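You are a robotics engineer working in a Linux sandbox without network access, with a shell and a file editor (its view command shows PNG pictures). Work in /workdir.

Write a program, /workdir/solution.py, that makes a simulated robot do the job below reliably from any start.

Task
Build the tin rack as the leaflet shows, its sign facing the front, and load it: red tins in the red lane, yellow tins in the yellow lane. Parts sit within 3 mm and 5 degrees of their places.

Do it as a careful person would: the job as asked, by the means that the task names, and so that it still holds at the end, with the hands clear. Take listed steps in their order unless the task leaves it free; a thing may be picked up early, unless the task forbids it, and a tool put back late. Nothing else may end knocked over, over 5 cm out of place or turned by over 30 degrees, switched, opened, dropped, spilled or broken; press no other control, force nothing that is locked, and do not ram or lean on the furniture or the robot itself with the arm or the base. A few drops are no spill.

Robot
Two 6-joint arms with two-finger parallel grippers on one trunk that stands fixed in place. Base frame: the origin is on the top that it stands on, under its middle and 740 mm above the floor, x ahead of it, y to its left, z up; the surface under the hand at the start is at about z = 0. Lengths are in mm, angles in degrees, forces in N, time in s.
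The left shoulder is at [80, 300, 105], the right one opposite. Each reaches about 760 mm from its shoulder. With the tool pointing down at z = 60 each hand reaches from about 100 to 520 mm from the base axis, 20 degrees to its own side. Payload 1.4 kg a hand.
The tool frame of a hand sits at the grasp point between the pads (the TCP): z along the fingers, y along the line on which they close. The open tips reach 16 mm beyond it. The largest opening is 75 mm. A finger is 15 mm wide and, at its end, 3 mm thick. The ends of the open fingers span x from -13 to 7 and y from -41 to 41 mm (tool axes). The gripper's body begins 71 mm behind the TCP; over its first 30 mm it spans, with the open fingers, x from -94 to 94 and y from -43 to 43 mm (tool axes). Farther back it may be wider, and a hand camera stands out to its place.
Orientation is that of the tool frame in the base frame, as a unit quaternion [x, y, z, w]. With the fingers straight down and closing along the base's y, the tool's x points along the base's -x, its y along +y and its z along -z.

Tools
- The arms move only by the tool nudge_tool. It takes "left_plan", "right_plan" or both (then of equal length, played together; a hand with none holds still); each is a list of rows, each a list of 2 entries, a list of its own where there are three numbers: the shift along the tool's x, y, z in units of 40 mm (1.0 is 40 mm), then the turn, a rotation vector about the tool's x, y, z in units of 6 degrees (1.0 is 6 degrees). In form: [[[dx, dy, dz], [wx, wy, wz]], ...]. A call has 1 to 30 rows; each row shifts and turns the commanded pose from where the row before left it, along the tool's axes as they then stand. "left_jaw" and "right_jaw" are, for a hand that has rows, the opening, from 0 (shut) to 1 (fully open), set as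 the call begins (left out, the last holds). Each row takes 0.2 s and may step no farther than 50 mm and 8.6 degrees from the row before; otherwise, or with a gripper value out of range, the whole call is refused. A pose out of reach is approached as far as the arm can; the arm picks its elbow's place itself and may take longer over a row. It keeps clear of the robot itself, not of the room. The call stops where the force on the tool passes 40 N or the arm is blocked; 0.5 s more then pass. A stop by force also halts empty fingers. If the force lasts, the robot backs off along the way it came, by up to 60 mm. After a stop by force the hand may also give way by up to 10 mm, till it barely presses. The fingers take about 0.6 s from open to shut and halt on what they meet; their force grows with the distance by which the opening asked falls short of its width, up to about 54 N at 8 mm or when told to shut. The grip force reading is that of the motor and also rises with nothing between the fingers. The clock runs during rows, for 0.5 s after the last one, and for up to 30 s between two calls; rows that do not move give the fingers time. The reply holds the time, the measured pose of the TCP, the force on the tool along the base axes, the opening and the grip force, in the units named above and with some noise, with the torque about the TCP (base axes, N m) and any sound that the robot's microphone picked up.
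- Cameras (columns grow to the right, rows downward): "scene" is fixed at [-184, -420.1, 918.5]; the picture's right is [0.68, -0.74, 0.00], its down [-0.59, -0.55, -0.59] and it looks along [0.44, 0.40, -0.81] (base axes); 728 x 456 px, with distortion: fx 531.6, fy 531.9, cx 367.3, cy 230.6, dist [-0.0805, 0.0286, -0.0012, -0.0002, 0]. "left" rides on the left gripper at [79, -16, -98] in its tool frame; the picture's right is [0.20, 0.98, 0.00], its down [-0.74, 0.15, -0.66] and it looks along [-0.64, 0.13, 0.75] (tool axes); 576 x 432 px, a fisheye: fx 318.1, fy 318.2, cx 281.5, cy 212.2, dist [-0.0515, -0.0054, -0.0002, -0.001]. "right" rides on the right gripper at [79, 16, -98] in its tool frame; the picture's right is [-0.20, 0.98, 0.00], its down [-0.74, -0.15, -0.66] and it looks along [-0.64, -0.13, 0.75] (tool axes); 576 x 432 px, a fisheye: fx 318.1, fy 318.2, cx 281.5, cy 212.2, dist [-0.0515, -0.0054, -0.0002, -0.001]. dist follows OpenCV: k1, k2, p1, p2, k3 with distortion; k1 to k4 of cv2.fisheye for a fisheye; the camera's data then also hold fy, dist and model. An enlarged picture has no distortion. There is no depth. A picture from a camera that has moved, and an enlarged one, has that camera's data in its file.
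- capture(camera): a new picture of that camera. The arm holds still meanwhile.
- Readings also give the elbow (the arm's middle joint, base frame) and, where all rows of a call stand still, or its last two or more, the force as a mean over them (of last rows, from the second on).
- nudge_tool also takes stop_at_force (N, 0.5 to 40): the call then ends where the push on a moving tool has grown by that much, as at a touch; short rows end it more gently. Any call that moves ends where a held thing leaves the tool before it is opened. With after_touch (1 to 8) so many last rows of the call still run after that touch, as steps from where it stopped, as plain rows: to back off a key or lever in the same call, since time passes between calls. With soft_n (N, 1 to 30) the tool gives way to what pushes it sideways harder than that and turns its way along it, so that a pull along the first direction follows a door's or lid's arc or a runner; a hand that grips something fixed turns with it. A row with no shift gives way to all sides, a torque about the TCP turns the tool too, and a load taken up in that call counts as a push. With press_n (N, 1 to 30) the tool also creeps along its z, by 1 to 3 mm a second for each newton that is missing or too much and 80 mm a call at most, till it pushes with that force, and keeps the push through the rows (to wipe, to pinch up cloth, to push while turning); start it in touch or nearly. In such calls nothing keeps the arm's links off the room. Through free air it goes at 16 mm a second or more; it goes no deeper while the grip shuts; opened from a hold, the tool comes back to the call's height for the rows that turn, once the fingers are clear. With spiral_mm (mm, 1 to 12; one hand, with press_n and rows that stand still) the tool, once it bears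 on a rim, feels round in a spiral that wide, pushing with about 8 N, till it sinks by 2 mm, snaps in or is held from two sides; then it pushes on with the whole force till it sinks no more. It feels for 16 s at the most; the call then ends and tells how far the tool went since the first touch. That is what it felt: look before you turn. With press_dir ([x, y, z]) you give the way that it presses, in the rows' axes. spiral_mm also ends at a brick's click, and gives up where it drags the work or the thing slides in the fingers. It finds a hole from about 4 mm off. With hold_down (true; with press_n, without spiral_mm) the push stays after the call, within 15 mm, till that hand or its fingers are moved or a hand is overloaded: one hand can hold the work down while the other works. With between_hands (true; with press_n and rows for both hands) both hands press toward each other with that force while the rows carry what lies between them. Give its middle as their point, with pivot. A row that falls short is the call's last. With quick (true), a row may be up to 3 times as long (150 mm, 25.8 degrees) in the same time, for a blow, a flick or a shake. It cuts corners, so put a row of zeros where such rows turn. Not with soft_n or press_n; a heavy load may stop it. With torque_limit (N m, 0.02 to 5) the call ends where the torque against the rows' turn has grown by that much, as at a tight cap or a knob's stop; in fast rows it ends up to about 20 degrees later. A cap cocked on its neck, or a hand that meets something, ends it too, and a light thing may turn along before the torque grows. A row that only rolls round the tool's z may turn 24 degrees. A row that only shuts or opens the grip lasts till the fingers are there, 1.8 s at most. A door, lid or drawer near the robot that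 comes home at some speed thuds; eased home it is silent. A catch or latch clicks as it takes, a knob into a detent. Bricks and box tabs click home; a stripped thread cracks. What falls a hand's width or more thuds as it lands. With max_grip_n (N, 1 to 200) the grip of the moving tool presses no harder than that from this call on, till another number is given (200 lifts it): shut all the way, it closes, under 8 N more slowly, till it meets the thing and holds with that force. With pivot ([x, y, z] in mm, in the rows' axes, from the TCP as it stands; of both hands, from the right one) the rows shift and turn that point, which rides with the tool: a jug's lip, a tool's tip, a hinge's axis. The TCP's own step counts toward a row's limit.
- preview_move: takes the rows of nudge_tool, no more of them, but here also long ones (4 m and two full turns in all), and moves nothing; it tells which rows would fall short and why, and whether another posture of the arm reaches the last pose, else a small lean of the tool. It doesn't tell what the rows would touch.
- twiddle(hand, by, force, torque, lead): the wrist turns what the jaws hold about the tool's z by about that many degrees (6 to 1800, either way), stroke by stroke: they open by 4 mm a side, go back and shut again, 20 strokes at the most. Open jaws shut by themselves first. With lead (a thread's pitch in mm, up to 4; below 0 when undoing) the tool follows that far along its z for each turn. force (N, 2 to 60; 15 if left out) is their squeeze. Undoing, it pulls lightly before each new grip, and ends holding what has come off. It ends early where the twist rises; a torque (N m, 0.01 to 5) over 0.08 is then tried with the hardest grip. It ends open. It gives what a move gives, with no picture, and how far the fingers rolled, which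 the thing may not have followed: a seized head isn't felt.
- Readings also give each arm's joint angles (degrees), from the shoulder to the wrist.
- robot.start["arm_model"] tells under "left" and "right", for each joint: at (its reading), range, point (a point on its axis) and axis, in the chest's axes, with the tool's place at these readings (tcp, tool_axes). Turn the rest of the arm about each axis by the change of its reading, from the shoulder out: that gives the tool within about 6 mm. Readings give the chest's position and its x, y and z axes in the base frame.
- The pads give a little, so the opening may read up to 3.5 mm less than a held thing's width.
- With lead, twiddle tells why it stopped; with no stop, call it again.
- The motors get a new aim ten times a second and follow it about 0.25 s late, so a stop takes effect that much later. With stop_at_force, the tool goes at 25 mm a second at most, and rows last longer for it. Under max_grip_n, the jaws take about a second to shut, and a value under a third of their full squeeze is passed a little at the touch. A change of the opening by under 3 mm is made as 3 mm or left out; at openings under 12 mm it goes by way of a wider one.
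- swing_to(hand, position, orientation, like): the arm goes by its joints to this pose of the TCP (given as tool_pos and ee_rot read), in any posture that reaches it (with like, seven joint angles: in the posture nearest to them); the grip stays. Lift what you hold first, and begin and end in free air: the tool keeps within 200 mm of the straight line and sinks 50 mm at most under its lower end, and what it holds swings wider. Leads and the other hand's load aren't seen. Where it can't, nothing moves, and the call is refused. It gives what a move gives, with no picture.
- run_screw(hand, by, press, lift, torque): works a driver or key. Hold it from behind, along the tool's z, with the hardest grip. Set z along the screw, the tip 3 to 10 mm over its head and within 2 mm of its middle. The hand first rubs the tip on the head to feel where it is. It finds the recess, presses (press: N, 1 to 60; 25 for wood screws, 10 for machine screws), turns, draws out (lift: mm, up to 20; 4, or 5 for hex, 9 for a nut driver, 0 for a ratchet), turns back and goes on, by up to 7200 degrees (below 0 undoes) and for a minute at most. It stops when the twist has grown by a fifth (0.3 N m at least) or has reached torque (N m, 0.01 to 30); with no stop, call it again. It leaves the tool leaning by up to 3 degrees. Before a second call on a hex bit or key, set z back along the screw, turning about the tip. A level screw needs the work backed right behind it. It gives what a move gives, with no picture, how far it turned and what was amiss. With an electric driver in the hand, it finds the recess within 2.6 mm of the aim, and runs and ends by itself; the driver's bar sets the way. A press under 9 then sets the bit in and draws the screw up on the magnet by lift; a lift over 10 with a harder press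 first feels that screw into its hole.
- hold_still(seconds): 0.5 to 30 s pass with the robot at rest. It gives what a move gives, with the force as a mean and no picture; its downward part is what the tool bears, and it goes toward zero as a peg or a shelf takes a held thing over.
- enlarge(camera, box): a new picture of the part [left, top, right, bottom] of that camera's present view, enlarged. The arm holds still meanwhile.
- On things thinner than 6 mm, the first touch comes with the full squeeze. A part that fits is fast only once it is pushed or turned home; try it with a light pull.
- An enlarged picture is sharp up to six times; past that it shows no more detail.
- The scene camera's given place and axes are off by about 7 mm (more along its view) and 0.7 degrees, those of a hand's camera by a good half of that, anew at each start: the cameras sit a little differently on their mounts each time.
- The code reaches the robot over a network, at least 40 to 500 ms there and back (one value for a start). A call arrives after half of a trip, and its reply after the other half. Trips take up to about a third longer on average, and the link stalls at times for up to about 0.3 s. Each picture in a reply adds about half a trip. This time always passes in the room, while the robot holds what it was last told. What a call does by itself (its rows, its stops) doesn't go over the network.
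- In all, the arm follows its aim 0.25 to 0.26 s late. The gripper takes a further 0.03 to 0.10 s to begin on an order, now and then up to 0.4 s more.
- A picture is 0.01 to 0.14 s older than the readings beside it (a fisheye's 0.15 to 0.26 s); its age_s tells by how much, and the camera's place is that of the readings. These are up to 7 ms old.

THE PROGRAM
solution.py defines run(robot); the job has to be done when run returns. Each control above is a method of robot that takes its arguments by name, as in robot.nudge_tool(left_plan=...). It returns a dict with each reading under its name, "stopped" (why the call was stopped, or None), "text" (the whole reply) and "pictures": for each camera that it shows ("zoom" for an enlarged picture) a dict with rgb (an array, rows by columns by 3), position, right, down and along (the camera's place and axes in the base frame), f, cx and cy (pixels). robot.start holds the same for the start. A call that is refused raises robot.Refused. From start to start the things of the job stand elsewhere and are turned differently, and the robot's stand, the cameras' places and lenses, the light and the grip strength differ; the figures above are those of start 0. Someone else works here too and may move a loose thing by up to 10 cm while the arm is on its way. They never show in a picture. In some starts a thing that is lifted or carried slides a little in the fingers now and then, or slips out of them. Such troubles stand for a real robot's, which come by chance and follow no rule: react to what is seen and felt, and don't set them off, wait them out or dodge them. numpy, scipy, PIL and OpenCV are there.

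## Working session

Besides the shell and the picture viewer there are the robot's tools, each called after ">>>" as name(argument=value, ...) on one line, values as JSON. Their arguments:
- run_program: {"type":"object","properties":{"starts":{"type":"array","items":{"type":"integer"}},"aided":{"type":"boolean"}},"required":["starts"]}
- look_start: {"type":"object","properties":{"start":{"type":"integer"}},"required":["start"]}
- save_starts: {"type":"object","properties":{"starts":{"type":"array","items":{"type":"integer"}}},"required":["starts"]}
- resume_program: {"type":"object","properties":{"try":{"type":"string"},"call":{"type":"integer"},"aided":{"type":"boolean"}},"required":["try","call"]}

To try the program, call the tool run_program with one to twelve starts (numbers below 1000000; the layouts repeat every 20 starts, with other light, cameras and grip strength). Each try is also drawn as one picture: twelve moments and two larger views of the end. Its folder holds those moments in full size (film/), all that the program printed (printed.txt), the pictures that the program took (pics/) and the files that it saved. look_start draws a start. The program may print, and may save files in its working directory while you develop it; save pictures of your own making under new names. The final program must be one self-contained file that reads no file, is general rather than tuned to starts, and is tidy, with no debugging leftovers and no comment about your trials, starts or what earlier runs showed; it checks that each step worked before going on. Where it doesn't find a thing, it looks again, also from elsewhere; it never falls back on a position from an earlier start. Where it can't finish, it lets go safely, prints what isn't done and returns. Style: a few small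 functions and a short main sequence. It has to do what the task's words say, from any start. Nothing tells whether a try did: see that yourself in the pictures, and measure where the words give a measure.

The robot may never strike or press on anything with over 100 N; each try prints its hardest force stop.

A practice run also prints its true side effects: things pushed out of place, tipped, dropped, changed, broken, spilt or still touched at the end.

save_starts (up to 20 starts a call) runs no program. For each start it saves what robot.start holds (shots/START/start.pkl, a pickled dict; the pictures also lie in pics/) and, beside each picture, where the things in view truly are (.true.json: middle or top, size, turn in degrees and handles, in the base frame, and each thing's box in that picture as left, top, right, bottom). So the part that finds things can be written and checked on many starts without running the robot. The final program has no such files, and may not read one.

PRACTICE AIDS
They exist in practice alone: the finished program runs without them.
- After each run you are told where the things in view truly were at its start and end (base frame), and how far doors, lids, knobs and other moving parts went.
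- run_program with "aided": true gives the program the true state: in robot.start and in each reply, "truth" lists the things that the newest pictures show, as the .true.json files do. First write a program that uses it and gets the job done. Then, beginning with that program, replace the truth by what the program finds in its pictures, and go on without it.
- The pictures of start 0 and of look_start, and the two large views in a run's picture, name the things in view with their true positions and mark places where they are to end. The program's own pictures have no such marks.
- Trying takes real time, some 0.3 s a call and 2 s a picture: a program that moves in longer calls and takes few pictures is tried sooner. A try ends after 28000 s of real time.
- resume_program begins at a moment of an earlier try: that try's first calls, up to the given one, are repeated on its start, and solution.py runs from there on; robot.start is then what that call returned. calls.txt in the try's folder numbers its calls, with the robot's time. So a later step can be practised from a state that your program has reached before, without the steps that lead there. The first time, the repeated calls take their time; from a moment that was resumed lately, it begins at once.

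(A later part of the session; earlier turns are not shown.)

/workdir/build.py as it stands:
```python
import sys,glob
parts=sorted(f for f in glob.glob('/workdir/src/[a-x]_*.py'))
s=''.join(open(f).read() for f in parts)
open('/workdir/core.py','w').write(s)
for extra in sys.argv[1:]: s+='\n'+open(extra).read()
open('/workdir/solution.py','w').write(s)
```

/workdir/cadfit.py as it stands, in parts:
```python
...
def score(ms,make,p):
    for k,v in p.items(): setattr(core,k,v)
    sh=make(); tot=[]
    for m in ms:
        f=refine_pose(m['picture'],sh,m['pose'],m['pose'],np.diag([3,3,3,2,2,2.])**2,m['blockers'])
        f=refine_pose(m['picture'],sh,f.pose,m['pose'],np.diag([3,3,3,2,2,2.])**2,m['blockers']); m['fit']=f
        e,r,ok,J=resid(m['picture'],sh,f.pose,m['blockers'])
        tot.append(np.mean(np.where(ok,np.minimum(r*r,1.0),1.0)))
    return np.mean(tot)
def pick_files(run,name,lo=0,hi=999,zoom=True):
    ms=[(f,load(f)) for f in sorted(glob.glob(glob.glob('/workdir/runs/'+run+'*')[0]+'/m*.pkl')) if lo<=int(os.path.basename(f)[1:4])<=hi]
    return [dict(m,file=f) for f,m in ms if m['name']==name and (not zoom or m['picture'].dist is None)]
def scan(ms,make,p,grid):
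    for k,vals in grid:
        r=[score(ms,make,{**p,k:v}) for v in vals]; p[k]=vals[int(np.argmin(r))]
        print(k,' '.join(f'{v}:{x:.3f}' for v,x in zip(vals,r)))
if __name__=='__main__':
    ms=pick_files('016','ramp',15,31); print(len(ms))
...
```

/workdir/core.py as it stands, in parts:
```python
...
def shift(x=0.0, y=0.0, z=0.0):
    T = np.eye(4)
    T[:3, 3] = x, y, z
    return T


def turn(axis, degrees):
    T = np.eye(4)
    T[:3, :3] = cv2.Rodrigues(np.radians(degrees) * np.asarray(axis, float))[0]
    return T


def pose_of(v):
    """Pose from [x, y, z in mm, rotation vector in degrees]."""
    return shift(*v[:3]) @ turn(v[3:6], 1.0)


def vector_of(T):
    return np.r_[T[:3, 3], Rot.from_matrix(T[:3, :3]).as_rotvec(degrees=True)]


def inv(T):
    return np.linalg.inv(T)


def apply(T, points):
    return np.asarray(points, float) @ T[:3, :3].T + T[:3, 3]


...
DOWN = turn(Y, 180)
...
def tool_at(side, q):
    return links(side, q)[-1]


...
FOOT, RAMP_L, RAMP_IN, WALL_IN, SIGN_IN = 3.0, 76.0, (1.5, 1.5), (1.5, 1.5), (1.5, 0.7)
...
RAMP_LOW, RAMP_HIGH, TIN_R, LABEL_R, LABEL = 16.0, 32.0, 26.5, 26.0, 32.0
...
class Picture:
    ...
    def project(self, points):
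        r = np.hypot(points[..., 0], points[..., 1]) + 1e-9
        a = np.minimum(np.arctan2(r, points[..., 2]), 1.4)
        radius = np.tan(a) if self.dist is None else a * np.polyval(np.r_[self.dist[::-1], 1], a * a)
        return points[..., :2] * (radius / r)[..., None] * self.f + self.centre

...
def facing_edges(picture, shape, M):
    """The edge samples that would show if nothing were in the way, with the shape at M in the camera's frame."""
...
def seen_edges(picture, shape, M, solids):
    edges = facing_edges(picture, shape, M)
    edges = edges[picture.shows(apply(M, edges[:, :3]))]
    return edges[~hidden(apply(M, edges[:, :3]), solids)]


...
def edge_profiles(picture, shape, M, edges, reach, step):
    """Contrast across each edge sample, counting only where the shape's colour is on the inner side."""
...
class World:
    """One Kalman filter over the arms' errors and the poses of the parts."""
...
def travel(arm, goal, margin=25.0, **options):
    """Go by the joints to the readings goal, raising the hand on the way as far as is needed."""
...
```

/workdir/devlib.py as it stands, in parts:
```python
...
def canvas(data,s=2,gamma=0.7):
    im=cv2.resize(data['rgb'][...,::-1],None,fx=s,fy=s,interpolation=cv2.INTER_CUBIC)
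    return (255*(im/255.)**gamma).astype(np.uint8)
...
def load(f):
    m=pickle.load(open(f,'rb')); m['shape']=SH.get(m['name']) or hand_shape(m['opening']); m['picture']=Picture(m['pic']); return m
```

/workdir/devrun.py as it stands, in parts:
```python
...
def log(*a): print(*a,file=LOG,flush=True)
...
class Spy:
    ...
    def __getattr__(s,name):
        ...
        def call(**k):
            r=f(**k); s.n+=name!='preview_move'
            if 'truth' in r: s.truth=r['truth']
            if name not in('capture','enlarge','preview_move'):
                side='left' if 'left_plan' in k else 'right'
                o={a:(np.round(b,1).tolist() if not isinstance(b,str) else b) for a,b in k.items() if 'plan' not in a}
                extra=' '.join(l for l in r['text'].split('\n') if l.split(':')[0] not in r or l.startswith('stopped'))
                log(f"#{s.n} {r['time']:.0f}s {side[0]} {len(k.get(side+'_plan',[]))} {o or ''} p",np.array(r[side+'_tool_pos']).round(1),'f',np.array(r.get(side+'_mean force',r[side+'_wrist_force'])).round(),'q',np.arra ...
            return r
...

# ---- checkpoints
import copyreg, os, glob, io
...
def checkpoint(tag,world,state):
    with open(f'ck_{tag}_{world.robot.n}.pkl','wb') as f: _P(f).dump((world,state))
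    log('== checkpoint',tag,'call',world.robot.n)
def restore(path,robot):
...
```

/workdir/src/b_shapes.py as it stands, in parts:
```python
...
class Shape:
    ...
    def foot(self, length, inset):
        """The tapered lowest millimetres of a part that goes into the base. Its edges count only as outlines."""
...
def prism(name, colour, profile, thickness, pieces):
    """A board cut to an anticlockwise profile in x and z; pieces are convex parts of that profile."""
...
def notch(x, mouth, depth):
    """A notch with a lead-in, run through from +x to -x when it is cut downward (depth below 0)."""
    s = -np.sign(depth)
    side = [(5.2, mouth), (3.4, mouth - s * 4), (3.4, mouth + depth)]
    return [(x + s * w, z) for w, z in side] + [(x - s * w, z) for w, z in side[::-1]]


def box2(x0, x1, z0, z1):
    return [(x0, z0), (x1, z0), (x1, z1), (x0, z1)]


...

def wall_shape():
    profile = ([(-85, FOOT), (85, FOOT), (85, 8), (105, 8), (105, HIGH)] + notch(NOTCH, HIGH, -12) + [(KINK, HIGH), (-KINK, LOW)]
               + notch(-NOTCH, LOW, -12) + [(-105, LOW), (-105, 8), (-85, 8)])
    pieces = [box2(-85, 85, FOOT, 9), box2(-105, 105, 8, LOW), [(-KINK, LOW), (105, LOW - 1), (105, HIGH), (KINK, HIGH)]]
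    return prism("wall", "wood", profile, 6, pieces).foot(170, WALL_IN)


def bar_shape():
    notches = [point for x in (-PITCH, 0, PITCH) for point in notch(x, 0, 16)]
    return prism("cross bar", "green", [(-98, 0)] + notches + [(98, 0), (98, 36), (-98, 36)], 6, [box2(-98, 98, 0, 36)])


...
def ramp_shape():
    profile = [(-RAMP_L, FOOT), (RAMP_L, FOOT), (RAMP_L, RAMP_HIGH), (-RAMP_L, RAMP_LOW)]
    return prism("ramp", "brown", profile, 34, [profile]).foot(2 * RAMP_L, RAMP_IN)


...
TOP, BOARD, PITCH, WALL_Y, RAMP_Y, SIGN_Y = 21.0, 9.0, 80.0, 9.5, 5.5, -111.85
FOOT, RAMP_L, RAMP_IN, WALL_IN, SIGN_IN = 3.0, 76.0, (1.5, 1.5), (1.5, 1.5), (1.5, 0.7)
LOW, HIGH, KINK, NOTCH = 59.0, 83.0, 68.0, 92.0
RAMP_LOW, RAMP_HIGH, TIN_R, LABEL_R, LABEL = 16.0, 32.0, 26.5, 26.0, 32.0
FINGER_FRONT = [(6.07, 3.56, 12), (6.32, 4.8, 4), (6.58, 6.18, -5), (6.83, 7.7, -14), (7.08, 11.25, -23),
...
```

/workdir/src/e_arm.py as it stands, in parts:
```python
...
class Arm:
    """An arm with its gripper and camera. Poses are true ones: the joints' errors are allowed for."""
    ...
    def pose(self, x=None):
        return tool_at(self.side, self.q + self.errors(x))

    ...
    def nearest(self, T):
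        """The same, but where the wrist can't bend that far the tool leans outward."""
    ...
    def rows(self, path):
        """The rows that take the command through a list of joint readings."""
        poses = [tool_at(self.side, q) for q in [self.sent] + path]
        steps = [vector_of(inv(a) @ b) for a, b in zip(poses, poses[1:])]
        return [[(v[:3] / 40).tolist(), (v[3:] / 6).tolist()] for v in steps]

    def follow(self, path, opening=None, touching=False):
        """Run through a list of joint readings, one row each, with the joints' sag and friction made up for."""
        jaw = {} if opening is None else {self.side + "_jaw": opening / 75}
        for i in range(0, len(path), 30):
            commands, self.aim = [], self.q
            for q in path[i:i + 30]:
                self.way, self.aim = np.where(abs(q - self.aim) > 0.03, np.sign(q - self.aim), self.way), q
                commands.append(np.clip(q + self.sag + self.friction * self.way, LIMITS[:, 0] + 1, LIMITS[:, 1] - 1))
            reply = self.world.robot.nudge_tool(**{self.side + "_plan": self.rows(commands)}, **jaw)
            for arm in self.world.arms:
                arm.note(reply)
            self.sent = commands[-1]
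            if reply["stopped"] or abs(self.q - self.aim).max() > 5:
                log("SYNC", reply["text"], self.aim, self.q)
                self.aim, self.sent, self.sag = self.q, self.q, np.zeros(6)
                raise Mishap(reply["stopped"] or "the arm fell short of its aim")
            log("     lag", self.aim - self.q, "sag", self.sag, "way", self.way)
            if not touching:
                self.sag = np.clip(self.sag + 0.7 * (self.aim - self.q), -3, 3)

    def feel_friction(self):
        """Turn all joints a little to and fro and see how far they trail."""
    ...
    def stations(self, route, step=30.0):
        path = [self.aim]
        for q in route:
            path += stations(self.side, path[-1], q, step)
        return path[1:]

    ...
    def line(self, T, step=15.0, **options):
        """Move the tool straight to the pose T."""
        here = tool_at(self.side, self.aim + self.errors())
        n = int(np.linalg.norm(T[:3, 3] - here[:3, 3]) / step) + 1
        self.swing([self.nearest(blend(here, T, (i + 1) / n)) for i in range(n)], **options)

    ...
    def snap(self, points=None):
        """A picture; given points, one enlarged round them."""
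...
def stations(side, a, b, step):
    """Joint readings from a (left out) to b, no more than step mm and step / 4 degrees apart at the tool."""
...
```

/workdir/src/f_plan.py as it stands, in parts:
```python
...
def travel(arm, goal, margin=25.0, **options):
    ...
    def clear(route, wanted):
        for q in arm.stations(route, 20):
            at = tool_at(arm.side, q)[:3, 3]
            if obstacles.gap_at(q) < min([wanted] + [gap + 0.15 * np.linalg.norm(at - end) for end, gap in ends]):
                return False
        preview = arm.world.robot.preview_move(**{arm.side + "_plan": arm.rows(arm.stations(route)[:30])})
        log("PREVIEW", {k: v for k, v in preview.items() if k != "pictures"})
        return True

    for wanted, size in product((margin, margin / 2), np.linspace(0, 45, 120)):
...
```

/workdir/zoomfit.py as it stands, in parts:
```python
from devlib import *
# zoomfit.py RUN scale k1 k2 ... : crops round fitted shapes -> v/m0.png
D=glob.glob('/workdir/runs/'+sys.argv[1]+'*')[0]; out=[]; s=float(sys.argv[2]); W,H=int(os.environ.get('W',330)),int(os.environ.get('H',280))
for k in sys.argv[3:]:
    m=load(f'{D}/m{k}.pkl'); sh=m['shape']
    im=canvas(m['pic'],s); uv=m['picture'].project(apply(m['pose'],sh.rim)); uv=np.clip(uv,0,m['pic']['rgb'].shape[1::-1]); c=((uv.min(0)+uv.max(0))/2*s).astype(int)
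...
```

```bash
cd /workdir; L=runs/018_start0/log.txt; grep -m1 PREVIEW $L | cut -c1-500; grep "^friction" $L; tail -12 $L | grep -v "^#\|lag" | cut -c1-500; grep -c . runs/018_start0/calls.txt; grep -n "preview" runs/018_start0/calls.txt | head -2 | cut -c1-100; n=$(grep -n "^grip" $L | cut -d: -f1); sed -n "$n,\$p" $L | grep -v "PREVIEW\|^#\|^\[" | sed 's/ s \[.*//; s/ sag.*//; s/  */ /g' | cut -c1-110
```

```text
PREVIEW {'stopped': None, 'text': 'every row is in reach', 'every row is in reach': ''}
friction [0.15 0.4  0.34 0.33 0.26 0.27]
friction [0.3  0.42 0.35 0.41 0.33 0.34]
felt [ 0.7  -0.82 -1.59 -0.45  0.01  0.01]
  o027 r base       1.00/0.99/677 d [ 0.28  0.15 -0.15  0.02 -0.04 -0.01] s [0.85 1.05 0.57 0.1  0.08 0.25] 0.1s
  o027 r wall       0.89/0.52/111 d [-0.71 -0.08  0.6  -0.    0.28 -0.05] s [1.88 0.81 1.52 0.17 0.77 0.17] 0.2s
seen [ 0.01 -0.83 -1.   -0.45  0.29 -0.03] 0.9 -0.4
[86, -38, 138, 64, 0, -116] every row is in reach
[-86, -38, 138, 64, 0, -116] every row is in reach
[-60, 40, 60, 64, 0, 0] left hand would fall short: row 6, 7 (row 6: the arm would meet the other arm; short by 28.0 mm and 5.0 degrees; no clear posture reaches the last pose from here; it does with the tool turned by [-14.0, 25.0, -8.0] degrees about the base axes)
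[0, 40, 60, 95, 0, 0] left hand would fall short: row 3, 4 (row 3: joint 4 at its end (1 is at the shoulder); short by 18.0 mm and 2.0 degrees; no clear posture reaches the last pose from here; it does with the tool turned by [10.0, -11.0, -3.0] degrees about the base axes)
85
11:11 13.8 s preview_move
14:14 18.0 s preview_move
grip wall 1.0 [ 5. 0. 41.] [ 0. 0. -1.] [0. 1. 0.] [-80. 9.5 13. 0. 0. 90. ] left
watch 1.59 [ 49.11 -19.2 105.43 58.28 4.52 97.48]
 lag [ 0.09 0.46 -1.35 0.54 0.11 0.09]
 lag [-0. 0.22 -0.09 0.22 -0.07 -0.17]
 o013 l wall 0.97/0.59/110 d [-0.1 0.16 -0.07 0.02 0.02 -0.18]
 lag [ 0.02 0.24 0.12 0.21 0.05 -0.09]
 o014 l wall 0.94/0.40/108 d [-0.57 -0.35 -1.07 -0.1 0.24 -0.06]
 lag [-0.05 0.04 0.14 -0.26 0.1 0.05]
 lag [-0.01 -0.16 0.03 -0.08 -0.08 0.01]
 lag [ 0.02 -0.45 -0.5 0.33 0.02 -0.01]
 lag [-0.12 0.4 -0.33 0.19 -0.18 -0.13]
 o015 r base 1.00/0.99/542 d [-0.42 0.28 -2.49 -0.12 -0.01 -0.42]
 o015 r wall 0.90/0.69/185 d [ 0.12 -0.84 -0.69 0.46 -0.27 -0.04]
 o016 l base 0.97/0.80/512 d [ 0.24 -0.53 1.44 -0.02 -0.44 0.19]
 o016 l wall 1.00/1.00/79 d [ 0.03 0.03 0.02 -0.03 -0.03 -0.12]
 lag [-0.1 -0.14 0.62 0.07 0.03 0.09]
 o017 r wall 0.88/0.60/185 d [ 2.47 0.79 2.17 0.42 0.24 -0.51]
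 o018 r wall 0.85/0.53/89 d [-0.06 0.1 0.05 0. -0. -0.06]
 o019 r wall 0.88/0.66/48 d [ 0.1 -0.03 0.17 0. -0.09 -0.02]
 lag [-0.04 -0.12 0.35 -0.16 0.14 0.38]
 o020 r wall 0.85/0.51/195 d [ 0.99 -0.65 -0.06 0.04 0.12 -0.19]
 o021 r wall 0.82/0.53/93 d [-0.05 0.23 -0.15 0.15 -0.02 -0.12]
 o022 r wall 0.72/0.39/71 d [ 0.05 -0.02 0.09 -0.04 -0.11 -0.1 ]
watch 2.03 [ 39.13 -13.88 89.33 76.58 14.44 39.29]
 lag [-0.51 0.04 -0.57 0.03 0.43 0.36]
 lag [ 0.14 -0.83 0.93 -0.46 -0.24 0.21]
 o023 r base 1.00/1.00/820 d [ 1.54 -0.11 -3.19 -0.22 -0.29 -0.13]
 o023 r wall 0.81/0.50/171 d [-0.39 -0.83 -0.23 0.05 -0.32 -0.13]
 o024 l base 0.99/0.97/406 d [ 0.09 -2.18 -0.05 -0.14 0.03 -0.22]
 o024 l wall 1.00/1.00/77 d [-0.01 -0.03 0. -0.08 -0.01 0. ]
 lag [ 0.03 0.51 -0.22 0.17 -0.02 -0.06]
 lag [-0.1 0.06 -0.22 -0.18 0.27 0.09]
 lag [ 0.06 -0.22 0.16 0.33 -0.08 -0.21]
 lag [-0.05 -0.16 0.1 -0.25 0.02 -0.2 ]
 o025 r base 1.00/1.00/764 d [-0.04 -0.11 -0.04 0.01 -0. -0.01]
 o025 r wall 0.97/0.90/172 d [ 0.96 -0.28 -0.05 -0.03 0.02 -0. ]
 o026 l base 0.98/0.93/395 d [ 0.26 -0.12 -0.34 -0.04 0.02 0.01]
 o026 l wall 1.00/1.00/78 d [-0.05 0.01 0.14 -0.06 -0.01 0.01]
 lag [ 0.02 -0.25 0.13 0. -0.07 0.2 ]
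entry [ 0.4 0.15 13.15 0.11 0.08 -0.22]
 lag [-0.16 0.17 0.8 -0.77 0.42 0.15]
felt [ 0.7 -0.82 -1.59 -0.45 0.01 0.01]
 o027 r base 1.00/0.99/677 d [ 0.28 0.15 -0.15 0.02 -0.04 -0.01]
 o027 r wall 0.89/0.52/111 d [-0.71 -0.08 0.6 -0. 0.28 -0.05]
seen [ 0.01 -0.83 -1. -0.45 0.29 -0.03] 0.9 -0.4
 lag [ 0.03 0.06 -0.02 -0.08 -0.1 -0.14]
 lag [-0.1 -0.45 0.3 -0.58 0.03 0.12]
```

```bash
cd /workdir; python3 - <<'E'
s=open('devrun.py').read()
s=s.replace("s.n+=name!='preview_move'","s.n+=1")
s=s.replace("if l.split(':')[0] not in r or l.startswith('stopped'))","if l.split(':')[0] not in s.start and 'mean force' not in l)")
open('devrun.py','w').write(s)
from devlib import *
D=glob.glob('/workdir/runs/018*')[0]; out=[]
for k in ('018_0','019_0','021_0','022_0'):
    m=load(f'{D}/m{k}.pkl'); s=1.4; im=canvas(m['pic'],s,0.9)
    e=facing_edges(m['picture'],m['shape'],m['pose'])
    for u,v in m['picture'].project(apply(m['pose'],e[:,:3])): cv2.circle(im,(int((u+.5)*s),int((v+.5)*s)),1,(255,0,0),-1)
    out.append(cv2.resize(im,(620,620)))
cv2.imwrite('v/m0.png',np.vstack([np.hstack(out[:2]),np.hstack(out[2:])]))
E
```

```text
(no output)
```

View /workdir/v/m0.png

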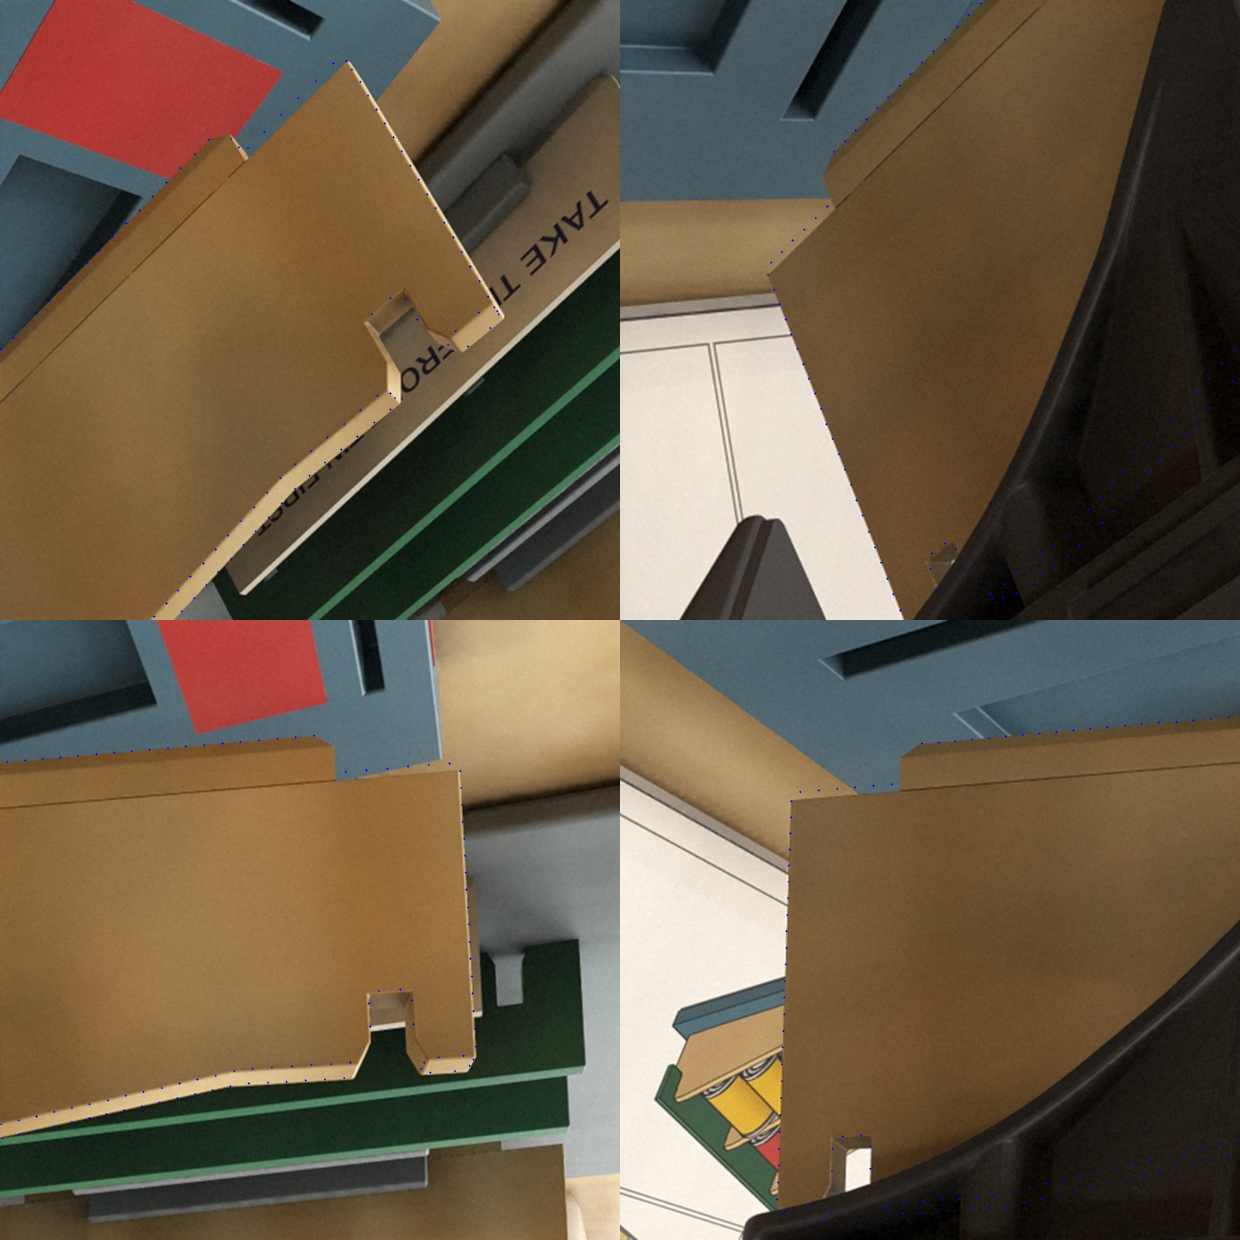

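```bash
cd /workdir; python3 - <<'E'
def cut(f,a,b,new):
    s=open(f).read(); i=s.index(a); j=s.index(b,i); open(f,'w').write(s[:i]+new+s[j:])
f='src/b_shapes.py'
cut(f,'def wall_shape','def bar_shape','''def wall_shape():
    profile = ([(-85, FOOT), (85, FOOT), (85, TAB), (105, TAB), (105, HIGH)] + notch(NOTCH, HIGH, -ND) + [(KINK, HIGH), (-KINK2, LOW)]
               + notch(-NOTCH, LOW, -ND) + [(-105, LOW), (-105, TAB), (-85, TAB)])
    pieces = [box2(-85, 85, FOOT, 11), box2(-105, 105, TAB, LOW), [(-KINK2, LOW), (105, LOW - 1), (105, HIGH), (KINK, HIGH)]]
    return prism("wall", "wood", profile, 6, pieces).foot(170, WALL_IN)


''')
s=open(f).read()
s=s.replace('LOW, HIGH, KINK, NOTCH =','TAB, ND, KINK2, NW, NM, NC = 9.0, 12.0, 68.0, 3.4, 5.2, 4.0\nLOW, HIGH, KINK, NOTCH =')
s=s.replace('[(5.2, mouth), (3.4, mouth - s * 4), (3.4, mouth + depth)]','[(NM, mouth), (NW, mouth - s * NC), (NW, mouth + depth)]')
open(f,'w').write(s)
E
python3 build.py; cat > /tmp/c3.py <<'E'
import sys; sys.path.insert(0,'/workdir')
from cadfit import *
ms=pick_files('018','wall',15,27); print(len(ms))
p=dict(FOOT=3.0)
R=lambda a,d=0.5,n=2:[round(a+d*i,2) for i in range(-n,n+1)]
for _ in range(2): scan(ms,wall_shape,p,[('TAB',R(9.5)),('LOW',R(59)),('HIGH',R(83)),('WALL_IN',[(1.5,0.5),(1.5,1),(1.5,1.5),(1.5,2)]),('KINK',R(68,2)),('KINK2',R(68,2)),('NOTCH',R(92)),('ND',R(12,1)),('NW',R(3.4,.2))])
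print(score(ms,wall_shape,p))
for m in ms: print(os.path.basename(m['file']),vector_of(inv(m['pose'])@m['fit'].pose),'%.2f'%m['fit'].share)
ms=pick_files('017','cross bar',18,20)
scan(ms,bar_shape,p,[('NW',R(3.4,.2)),('PITCH',R(80,.3))])
E
python3 /tmp/c3.py | tail -22
```

```text
TAB 8.5:0.259 9.0:0.228 9.5:0.197 10.0:0.261 10.5:0.269
LOW 58.0:0.296 58.5:0.217 59.0:0.201 59.5:0.197 60.0:0.213
HIGH 82.0:0.219 82.5:0.197 83.0:0.228 83.5:0.228 84.0:0.216
WALL_IN (1.5, 0.5):0.289 (1.5, 1):0.243 (1.5, 1.5):0.197 (1.5, 2):0.222
KINK 64:0.224 66:0.232 68:0.232 70:0.225 72:0.197
KINK2 64:0.221 66:0.197 68:0.236 70:0.274 72:0.313
NOTCH 91.0:0.216 91.5:0.205 92.0:0.197 92.5:0.228 93.0:0.229
ND 10:0.198 11:0.209 12:0.197 13:0.225 14:0.232
NW 3.0:0.213 3.2:0.212 3.4:0.197 3.6:0.211 3.8:0.220
0.1969438542016003
m015_1.pkl [ 0.07 -0.24  0.26  0.15 -0.1  -0.09] 0.95
m017_0.pkl [-0.49 -0.03  0.05  0.16 -0.3  -0.38] 0.95
m018_0.pkl [-0.3   0.26 -0.21  0.02 -0.24 -0.29] 0.98
m019_0.pkl [-0.21  0.31 -0.07  0.1  -0.17 -0.35] 0.94
m020_0.pkl [-0.06  0.32 -0.18  0.27 -0.35 -0.5 ] 0.89
m021_0.pkl [-0.15  1.   -0.42 -0.2  -0.15  0.07] 0.96
m022_0.pkl [ 0.22  0.95 -0.51  0.15 -0.14 -0.38] 0.79
m023_1.pkl [-0.14 -0.41  0.34  0.15 -0.16 -0.05] 0.88
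m025_1.pkl [-0.37 -0.52  0.39  0.14 -0.34 -0.35] 0.92
m027_1.pkl [ 0.16 -0.31  0.85  0.42 -0.52  0.1 ] 0.90
NW 3.0:0.171 3.2:0.159 3.4:0.161 3.6:0.175 3.8:0.182
PITCH 79.4:0.183 79.7:0.175 80.0:0.159 80.3:0.170 80.6:0.175
```

```bash
cd /workdir; cat > bundle.py <<'E'
from cadfit import *
def bundle(ms,make,p,setter=None,rounds=8):
    def mk(p):
        if setter: setter(p)
        else:
            for k,v in p.items(): setattr(core,k,v)
        return make()
    names=list(p); poses=[m['pose'] for m in ms]; K=len(names)
    for it in range(rounds):
        D=[]
        sh=mk(p)
        for k in names:
            for d in (0.003,-0.003):
                s2=mk({**p,k:p[k]+d})
                if s2.edges.shape==sh.edges.shape: D.append((s2.edges[:,:3]-sh.edges[:,:3])/d); break
            else: D.append(0*sh.edges[:,:3])
        sh=mk(p); idx={e.tobytes():i for i,e in enumerate(sh.edges)}
        N=K+6*len(ms); H=np.eye(N)*0.05; g=np.zeros(N); rs=[]
        for n,(m,M) in enumerate(zip(ms,poses)):
            e=seen_edges(m['picture'],sh,M,m['blockers']); ii=[idx[x.tobytes()] for x in e]
            reach=6 if it<3 else 3
            off,c,J=edge_profiles(m['picture'],sh,M,e,reach,0.25)
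            k=(c*np.exp(-0.5*(off/reach)**2)).argmax(1); r=off[k]; ok=(k>0)&(k<len(off)-1)&(c.max(1)>2.5)
            A=np.zeros((len(e),N)); A[:,K+6*n:K+6*n+6]=J
            for j in range(K): A[:,j]=(J[:,:3]*D[j][ii]).sum(1)
            w=ok*np.minimum(c.max(1)/10,1)/(1+(r/(2 if it<4 else 0.7))**2)
            H+=A.T@(A*w[:,None]); g+=A.T@(w*r); rs.append(np.median(abs(r[ok])))
        x=np.linalg.solve(H,g)
        for j,k in enumerate(names): p[k]=p[k]+x[j]
        poses=[M@pose_of(x[K+6*n:K+6*n+6]) for n,M in enumerate(poses)]
    sd=np.sqrt(np.diag(inv(H)))*0.5
    print(' '.join(f'{k}={p[k]:.2f}±{s:.2f}' for k,s in zip(names,sd))); print(np.array(rs))
    return p,poses
if __name__=='__main__':
    def setter(p):
        for k,v in p.items(): setattr(core,k,v)
        core.WALL_IN=(1.5,p.get('WI',1.5)); core.RAMP_IN=(p.get('RI',1.5),)*2; core.SIGN_IN=(1.5,p.get('SI',.7))
    ms=pick_files('018','wall',15,27)+pick_files('014','wall',12,17)
    bundle(ms,wall_shape,dict(TAB=9.4,LOW=59.2,HIGH=83.,KINK=68.,KINK2=68.,NOTCH=92.,ND=12.,NW=3.4,WI=1.5),setter)
    bundle(ms,wall_shape,dict(TAB=9.4,LOW=59.2,HIGH=83.,KINK=68.,KINK2=68.,NOTCH=92.,ND=12.,NW=3.4),setter)
    bundle(pick_files('016','ramp',15,39),ramp_shape,dict(RAMP_LOW=16.,RAMP_HIGH=32.,RAMP_L=76.,RI=1.5),setter)
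    bundle(pick_files('017','sign',3,10),sign_shape,dict(SI=.7),setter)
E
python3 bundle.py
```

```text
TAB=9.07±0.17 LOW=59.08±0.19 HIGH=82.78±0.20 KINK=74.08±0.70 KINK2=65.83±0.18 NOTCH=92.04±0.04 ND=11.83±0.05 NW=3.49±0.03 WI=1.08±0.23
[0.   0.   0.25 0.   0.25 0.   0.25 0.   0.   0.   0.   0.   0.25 0.25]
TAB=9.35±0.03 LOW=59.28±0.09 HIGH=83.00±0.12 KINK=73.84±0.69 KINK2=65.92±0.17 NOTCH=92.07±0.04 ND=11.81±0.04 NW=3.48±0.03
[0.   0.   0.   0.   0.25 0.   0.25 0.   0.   0.25 0.   0.   0.25 0.25]
RAMP_LOW=15.85±0.16 RAMP_HIGH=31.85±0.28 RAMP_L=76.09±0.38 RI=1.39±0.13
[0.25 0.   0.   0.   0.   0.   0.   0.   0.   0.   0.   0.   0.   0.   0.  ]
SI=2.11±2.24
[0.   0.25 0.   0.25 0.25 0.25 0.25]
```

```bash
cd /workdir; python3 - <<'E'
def sub(f,a,b,n=1):
    s=open(f).read(); assert a in s,(f,a); open(f,'w').write(s.replace(a,b,n))
def cut(f,a,b,new):
    s=open(f).read(); i=s.index(a); j=s.index(b,i); open(f,'w').write(s[:i]+new+s[j:])
f='src/b_shapes.py'
cut(f,'def wall_shape','def bar_shape','''def wall_shape():
    profile = ([(-85, FOOT), (85, FOOT), (85, TAB), (105, TAB), (105, HIGH)] + notch(NOTCH, HIGH, -12) + [(74, HIGH), (-66, LOW)]
               + notch(-NOTCH, LOW, -12) + [(-105, LOW), (-105, TAB), (-85, TAB)])
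    pieces = [box2(-85, 85, FOOT, TAB + 1), box2(-105, 105, TAB, LOW), [(-66, LOW), (105, LOW - 1), (105, HIGH), (74, HIGH)]]
    return prism("wall", "wood", profile, 6, pieces).foot(170, (1.5, 1.5))


''')
cut(f,'FOOT, RAMP_L','RAMP_LOW, RAMP_HIGH, TIN_R','FOOT, TAB, LOW, HIGH, NOTCH = 3.0, 9.3, 59.2, 83.0, 92.0\n')
sub(f,'[(NM, mouth), (NW, mouth - s * NC), (NW, mouth + depth)]','[(5.3, mouth), (3.45, mouth - s * 4), (3.45, mouth + depth)]')
sub(f,'SIGN_IN','(1.5, 0.7)'); sub(f,'2 * RAMP_L, RAMP_IN','152, (1.5, 1.5)'); sub(f,'RAMP_L,','76,',4)
sub('src/f_plan.py','''        preview = arm.world.robot.preview_move(**{arm.side + "_plan": arm.rows(arm.stations(route)[:30])})
        log("PREVIEW", {k: v for k, v in preview.items() if k != "pictures"})
        return True
''','''        path = arm.stations(route)
        preview = arm.world.robot.preview_move(**{arm.side + "_plan": arm.rows(path[::-(len(path) // 30 + 1)][::-1])})
        if "fall short" in preview["text"]:
            log("PREVIEW", preview["text"])
        return "fall short" not in preview["text"]
''')
sub('src/e_arm.py','''            log("     lag", self.aim - self.q, "sag", self.sag, "way", self.way)\n''','')
E
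grep -n "RAMP_L\b" src/b_shapes.py; python3 build.py devrun.py; python3 -c "import core"
```

```text
(no output)
```

>>> run_program(starts=[0])

```text
start 0: the program ran to its end; ended at 885 s after 534 calls; force stops 0; side effects: none; picture: runs/019_start0/film.png
truly, at the start (base frame, mm): tin rack base middle [318.0, 66.0, 11.0], turned -94.0 degrees; lane wall middle [310.0, 468.0, 51.0], turned -99.0 degrees; lane wall middle [303.0, 423.0, 51.0], turned -99.0 degrees; lane wall middle [296.0, 377.0, 51.0], turned -99.0 degrees; cross bar middle [289.0, 332.0, 27.0], turned -9.0 degrees; cross bar middle [282.0, 286.0, 27.0], turned -9.0 degrees; lane ramp middle [279.0, -310.0, 25.0], turned 80.0 degrees; lane ramp middle [317.0, -409.0, 25.0], turned 47.0 degrees; tomato paste tin middle [255.0, -119.0, 36.0], turned -101.0 degrees; tomato paste tin middle [341.0, -137.0, 36.0], turned -101.0 degrees; tomato paste tin middle [428.0, -155.0, 36.0], turned -101.0 degrees; chilli paste tin middle [235.0, -217.0, 36.0], turned -101.0 degrees; chilli paste tin middle [321.0, -235.0, 36.0], turned -101.0 degrees; chilli paste tin middle [407.0, -253.0, 36.0], turned -101.0 degrees; rack sign middle [275.0, 241.0, 27.0], turned -9.0 degrees; tin board middle [318.0, -248.0, 9.0], turned -102.0 degrees
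truly, at the end (base frame, mm): tin rack base middle [318.0, 66.0, 11.0], turned -94.0 degrees; lane wall middle [323.0, -16.0, 54.0], turned -94.0 degrees; lane wall middle [328.0, 65.0, 54.0], turned -94.0 degrees; lane wall middle [333.0, 144.0, 54.0], turned -94.0 degrees; cross bar middle [420.0, 57.0, 85.0], turned 86.0 degrees; cross bar middle [236.0, 71.0, 61.0], turned -94.0 degrees; lane ramp middle [321.0, 26.0, 31.0], turned -94.0 degrees; lane ramp middle [328.0, 105.0, 31.0], turned -94.0 degrees; tomato paste tin middle [321.0, 105.0, 65.0], turned -4.0 degrees; tomato paste tin middle [268.0, 109.0, 59.0], turned -4.0 degrees; tomato paste tin middle [373.0, 100.0, 70.0], turned -4.0 degrees; chilli paste tin middle [316.0, 26.0, 65.0], turned -5.0 degrees; chilli paste tin middle [262.0, 23.0, 77.0], turned -106.0 degrees; chilli paste tin middle [378.0, 19.0, 98.0], turned -71.0 degrees; rack sign middle [207.0, 73.0, 29.0], turned -94.0 degrees; tin rack leaflet middle [605.0, 70.0, 133.0], turned -90.0 degrees
```

View /workdir/runs/019_start0/film.png

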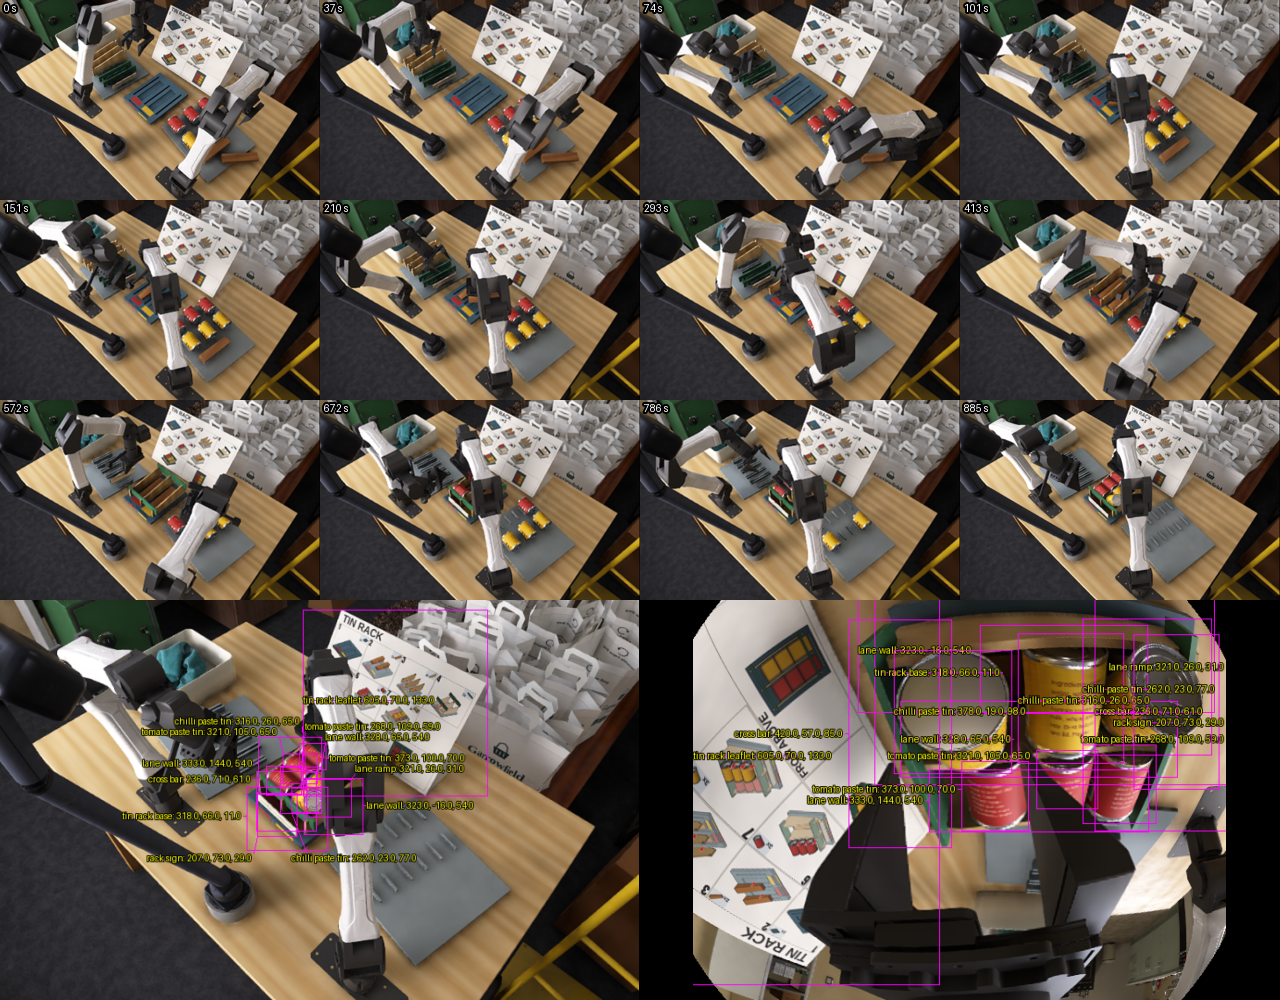

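```bash
cd /workdir; L=runs/019_start0/log.txt; grep "^== \|^seen\|^final\|SYNC\|PREV\|^entry" $L | sed 's/ sag.*//; s/  */ /g; s/checkpoint//' | cut -c1-100 | awk '/^==/{printf "\n%s ",$0; next}{printf "| %s ",$0}' | sed 's/\(\.[0-9]\)[0-9]/\1/g'
```

```text
==  0 call 40 | entry [-0.3 -0.4 10.5 -0.1 0.1 0.1] | seen [-0.1 1.2 1.6 0.2 -0.3 -0.1] 1.5 2.3 | final True [ -5.3 -98.5 6.5 -0.0 0.2 -40.6] 152.7 6.9 | entry [-0.3 -0.2 10.7 -0.1 0.2 0.1 ] | seen [ 0.9 2.3 4.6 1.4 -0.1 0.2] 2.9 5.3 | entry [ 0.1 -2.0 8.6 -0.3 0.2 -0.0] | seen [-1.1 3.0 6.0 1.2 0.0 0.2] 3.6 6.5 | entry [ 1.0 2.1 14.2 0.4 -0.4 0.0] | seen [-1.1 0.1 1.2 0.4 -0.2 0.0] 1.3 1.7 | final True [-1.6 -0.1 1.1 0.2 -0.0 -0.0] 1.7 1.3 
==  1 call 112 | entry [ 1.1 -1.5 9.8 -0.2 -0.1 -0.1] | seen [-0.5 0.6 1.5 -0.0 -0.1 0.1] 1.2 1.8 | final True [ -5.0 -18.4 5.2 -0.3 -0.0 -39.5] 71.7 5.6 | entry [ 0.8 1.6 11.1 0.3 -0.2 0.1] | seen [ 0.5 -0.7 -0.8 0.2 -0.1 -0.1] 1.3 -0.6 | final True [-0.0 0.3 -0.6 -0.1 0.0 -0.2] 0.7 -0.5 
==  2 call 164 | entry [ 0.3 -0.5 14.8 -0.0 0.0 -0.1 ] | seen [ 0.5 -1.4 7.7 -0.8 -0. -0.0] 1.6 7.8 | entry [-0.3 0. 13.7 -0.1 0.1 0.1] | seen [ 0.8 -0.1 -1. 0.1 0.0 0.2] 1.1 -0.9 | final True [ 0.7 -0.0 -0.9 -0.0 -0.0 0.1 ] 0.8 -0.9 
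==  3 call 196 | entry [ 0.2 -1.2 14.0 -0.3 0.0 -0.0] | seen [ 0.9 0.3 -0.3 -0.2 -0.2 0.1] 1.2 0.1 | final True [ 0.7 0.4 -0.6 0.0 -0.1 0.0] 0.9 -0.5 
==  4 call 225 | entry [-0.2 -0.4 13.2 -0.1 0.2 0.0] | seen [ 0.8 0. -0.6 -0.2 -0.2 0.2] 1.0 -0.2 | final True [ 0.7 0.0 -0.5 -0.1 -0.2 0.2 ] 0.9 -0.0 
==  5 call 252 | entry [-0.8 -2.1 32.2 -0.6 0.1 0.1] | seen [ 8.4 0.8 15.6 1.4 -0.3 -0.1] 8.5 16.4 | entry [ 0.1 1.2 33.6 0.1 -0.1 -0.1] | seen [ 1.3 0.0 0.7 0.1 -0.0 0.1] 1.4 0.9 | final True [ 0.9 -0.1 0.0 0.0 -0.4 0.0] 1.0 0.8 
==  6 call 287 | entry [ 10.6 4.4 29.8 7.5 -13.5 0. ] | seen [ 3.2 5.7 25.0 6.1 -0.1 0.4] 7.3 25.6 | entry [-7.7 -4.2 34.7 -0.2 0.5 0.2] | seen [-13.2 -0.4 15.7 0.6 1.2 0.4] 13.3 18.0 | entry [ 2.0 1.6 32.7 1.4 -2.4 -0.0] | seen [-1.5 -0.7 -0.8 0.4 0.4 -0.0] 1.7 -0.1 | final True [-1.8 -0.7 -1.5 1. 0.0 -0.2 ] 2.5 -1.4 
==  7 call 337 | entry [ 0.9 0.2 14.2 -0.1 -0.2 -0.0] | seen [ 1.9 0.4 -0.9 0.4 -0.2 -0.1] 2.1 -0.7 | final True [ 1.9 0.7 -1.1 0.3 -0.1 -0.1] 2.1 -0.9 
==  8 call 362 | entry [ 0.1 8.3 50.6 -0.0 -0. 0.0] | seen [-1.0 1.4 0.1 0.2 -0.1 0.0] 1.8 0.6 | final True [ 0.8 -1.3 -0.3 0. 0.7 0.2] 1.9 0.1 
==  9 call 389 | entry [-3.1 10.0 54.6 0.4 0.7 0.1] | seen [ 0.6 -1.5 -1. -0.1 -0.2 -0.2 ] 1.7 -1.1 | final True [-2.1 -1.3 -0.4 -0. -0.8 -0.8] 3.3 0.1 
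==  10 call 418 | entry [-0.8 10.4 53.9 0.3 0.5 -0.1] | seen [ 0.4 1.3 10.8 0.6 1.1 -0.5 ] 1.4 11.9 | final True [ 0.4 -1.5 -0.5 -0. 0.1 0.0] 1.6 -0.5 
==  11 call 446 | entry [-0.5 -0.1 50.4 -0.0 -0.2 0.1 ] | seen [-2.0 -0.3 33.3 1.7 3.1 -0.4] 3.5 36.0 | final False [ 0. -0. 0. 0. -0. -0.] 0.0 0.0 
==  12 call 476 | entry [-0.2 7.9 48.7 -0.2 -0.1 0.2] | seen [ 0.2 5.2 5.4 1.1 -0.0 -0.4] 5.0 6.8 | final True [ 1.3 -1.5 -0.5 -0. 0.1 0.2] 2.3 -0.5 
==  13 call 507 | entry [ 1.0 7.6 48.5 -0.1 -0.4 -0.0] | seen [ -1.6 5.5 25.1 2.1 -24.5 -0.6] 15.8 42.6 | final False [-0. 0. -0. -0. 0. -0.] 0.0 -0.0 
==  14 call 534 
```

```bash
cd /workdir
cat > exp_rep.py <<'E'
def run(robot):
    robot=Spy(robot); w=World(robot); out=[]
    arm=w.right
    arm.line(arm.pose()@shift(60,0,-35),30); arm.feel_friction()
    T=shift(330,40,130)@DOWN@turn(Y,-25)
    travel(arm,arm.nearest(T),5)
    T=shift(330,40,70)@DOWN@turn(Y,-15)
    arm.line(T); g=arm.nearest(T); up=arm.nearest(shift(z=16)@T)
    def rec(tag,t0,s0):
        r=robot.last; out.append((tag,arm.sent-g,arm.q-g,vector_of(tool_at('right',arm.q))[:3]-tool_at('right',g)[:3,3],time.time()-t0,r['time']-s0,arm.q.copy(),r['right_wrist_force'],r['right_wrist_torque']))
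    rng=np.random.default_rng(0)
    for tag,n,side in (('n2',2,0),('n2s',2,1),('n4s',4,1),('n8s',8,1),('n1s',1,1)):
        for i in range(7):
            u=up+side*np.array([0.8,0,0,0,1.2,1.2]); t0=time.time(); s0=robot.last['time']
            arm.follow([u,u]+[u+(g-u)*(k+1)/n for k in range(n)],touching=True); rec(tag,t0,s0)
    fr=arm.friction.copy(); arm.friction=0*fr
    S=np.array([0.7,-0.8,0.8,0.7,0.7,0.7])
    for tag,sh in (('dith',(1,1,-0.8,-0.8,0.55,0.55,-0.3,-0.3,0)),('dith1',(1.6,-1.4,1.2,-1,0.8,-0.6,0.4,-0.2,0))):
        for i in range(7):
            t0=time.time(); s0=robot.last['time']; arm.follow([up]+[g+S*s for s in sh],touching=True); rec(tag,t0,s0)
    for tag in ('cap','zoom'):
        for i in range(3):
            t0=time.time(); arm.snap() if tag=='cap' else arm.snap(np.array([[300,0,0],[400,100,0.]])); log(tag,time.time()-t0)
    t0=time.time(); robot.preview_move(right_plan=arm.rows([up])); log('preview',time.time()-t0)
    t0=time.time(); arm.follow([up]*30,touching=True); log('30 rows',time.time()-t0)
    t0=time.process_time()
    while time.process_time()-t0<5: pass
    t0=time.time(); arm.follow([up],touching=True); log('after 5s compute',time.time()-t0)
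    pickle.dump(out,open('rep.pkl','wb'))
E
python3 - <<'E'
s=open('/workdir/devrun.py').read()
s=s.replace("r=f(**k); s.n+=1","t0=time.time(); r=f(**k); s.n+=1; s.spent[name]=s.spent.get(name,0)+time.time()-t0\n            if 'time' in r and name not in('capture','enlarge'): s.last=r")
s=s.replace("s.n=0;","s.n=0; s.spent={}; s.t0=time.time();")
s=s.replace("log('== checkpoint',tag,'call',world.robot.n)","log('== checkpoint',tag,'call',world.robot.n,'real',round(time.time()-world.robot.t0),{k[:4]:round(v) for k,v in world.robot.spent.items()})")
open('/workdir/devrun.py','w').write(s)
E
python3 build.py devrun.py exp_rep.py
```

```text
(no output)
```

>>> run_program(starts=[0])

```text
start 0: the program ran to its end; ended at 136 s after 66 calls; force stops 0; side effects: none; picture: runs/020_start0/film.png
truly, at the start (base frame, mm): tin rack base middle [318.0, 66.0, 11.0], turned -94.0 degrees; lane wall middle [310.0, 468.0, 51.0], turned -99.0 degrees; lane wall middle [303.0, 423.0, 51.0], turned -99.0 degrees; lane wall middle [296.0, 377.0, 51.0], turned -99.0 degrees; cross bar middle [289.0, 332.0, 27.0], turned -9.0 degrees; cross bar middle [282.0, 286.0, 27.0], turned -9.0 degrees; lane ramp middle [279.0, -310.0, 25.0], turned 80.0 degrees; lane ramp middle [317.0, -409.0, 25.0], turned 47.0 degrees; tomato paste tin middle [255.0, -119.0, 36.0], turned -101.0 degrees; tomato paste tin middle [341.0, -137.0, 36.0], turned -101.0 degrees; tomato paste tin middle [428.0, -155.0, 36.0], turned -101.0 degrees; chilli paste tin middle [235.0, -217.0, 36.0], turned -101.0 degrees; chilli paste tin middle [321.0, -235.0, 36.0], turned -101.0 degrees; chilli paste tin middle [407.0, -253.0, 36.0], turned -101.0 degrees; rack sign middle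 [275.0, 241.0, 27.0], turned -9.0 degrees; tin board middle [318.0, -248.0, 9.0], turned -102.0 degrees
truly, at the end (base frame, mm): tin rack base middle [318.0, 66.0, 11.0], turned -94.0 degrees; lane wall middle [310.0, 468.0, 51.0], turned -99.0 degrees; lane wall middle [303.0, 423.0, 51.0], turned -99.0 degrees; lane wall middle [296.0, 377.0, 51.0], turned -99.0 degrees; cross bar middle [289.0, 332.0, 27.0], turned -9.0 degrees; cross bar middle [282.0, 286.0, 27.0], turned -9.0 degrees; lane ramp middle [279.0, -310.0, 25.0], turned 80.0 degrees; lane ramp middle [317.0, -409.0, 25.0], turned 47.0 degrees; tomato paste tin middle [255.0, -119.0, 36.0], turned -101.0 degrees; tomato paste tin middle [341.0, -137.0, 36.0], turned -101.0 degrees; tomato paste tin middle [428.0, -155.0, 36.0], turned -101.0 degrees; chilli paste tin middle [235.0, -217.0, 36.0], turned -101.0 degrees; chilli paste tin middle [321.0, -235.0, 36.0], turned -101.0 degrees; chilli paste tin middle [407.0, -253.0, 36.0], turned -101.0 degrees; rack sign middle [275.0, 241.0, 27.0], turned -9.0 degrees; plywood parts board middle [292.0, 354.0, 15.0], turned -99.0 degrees
```

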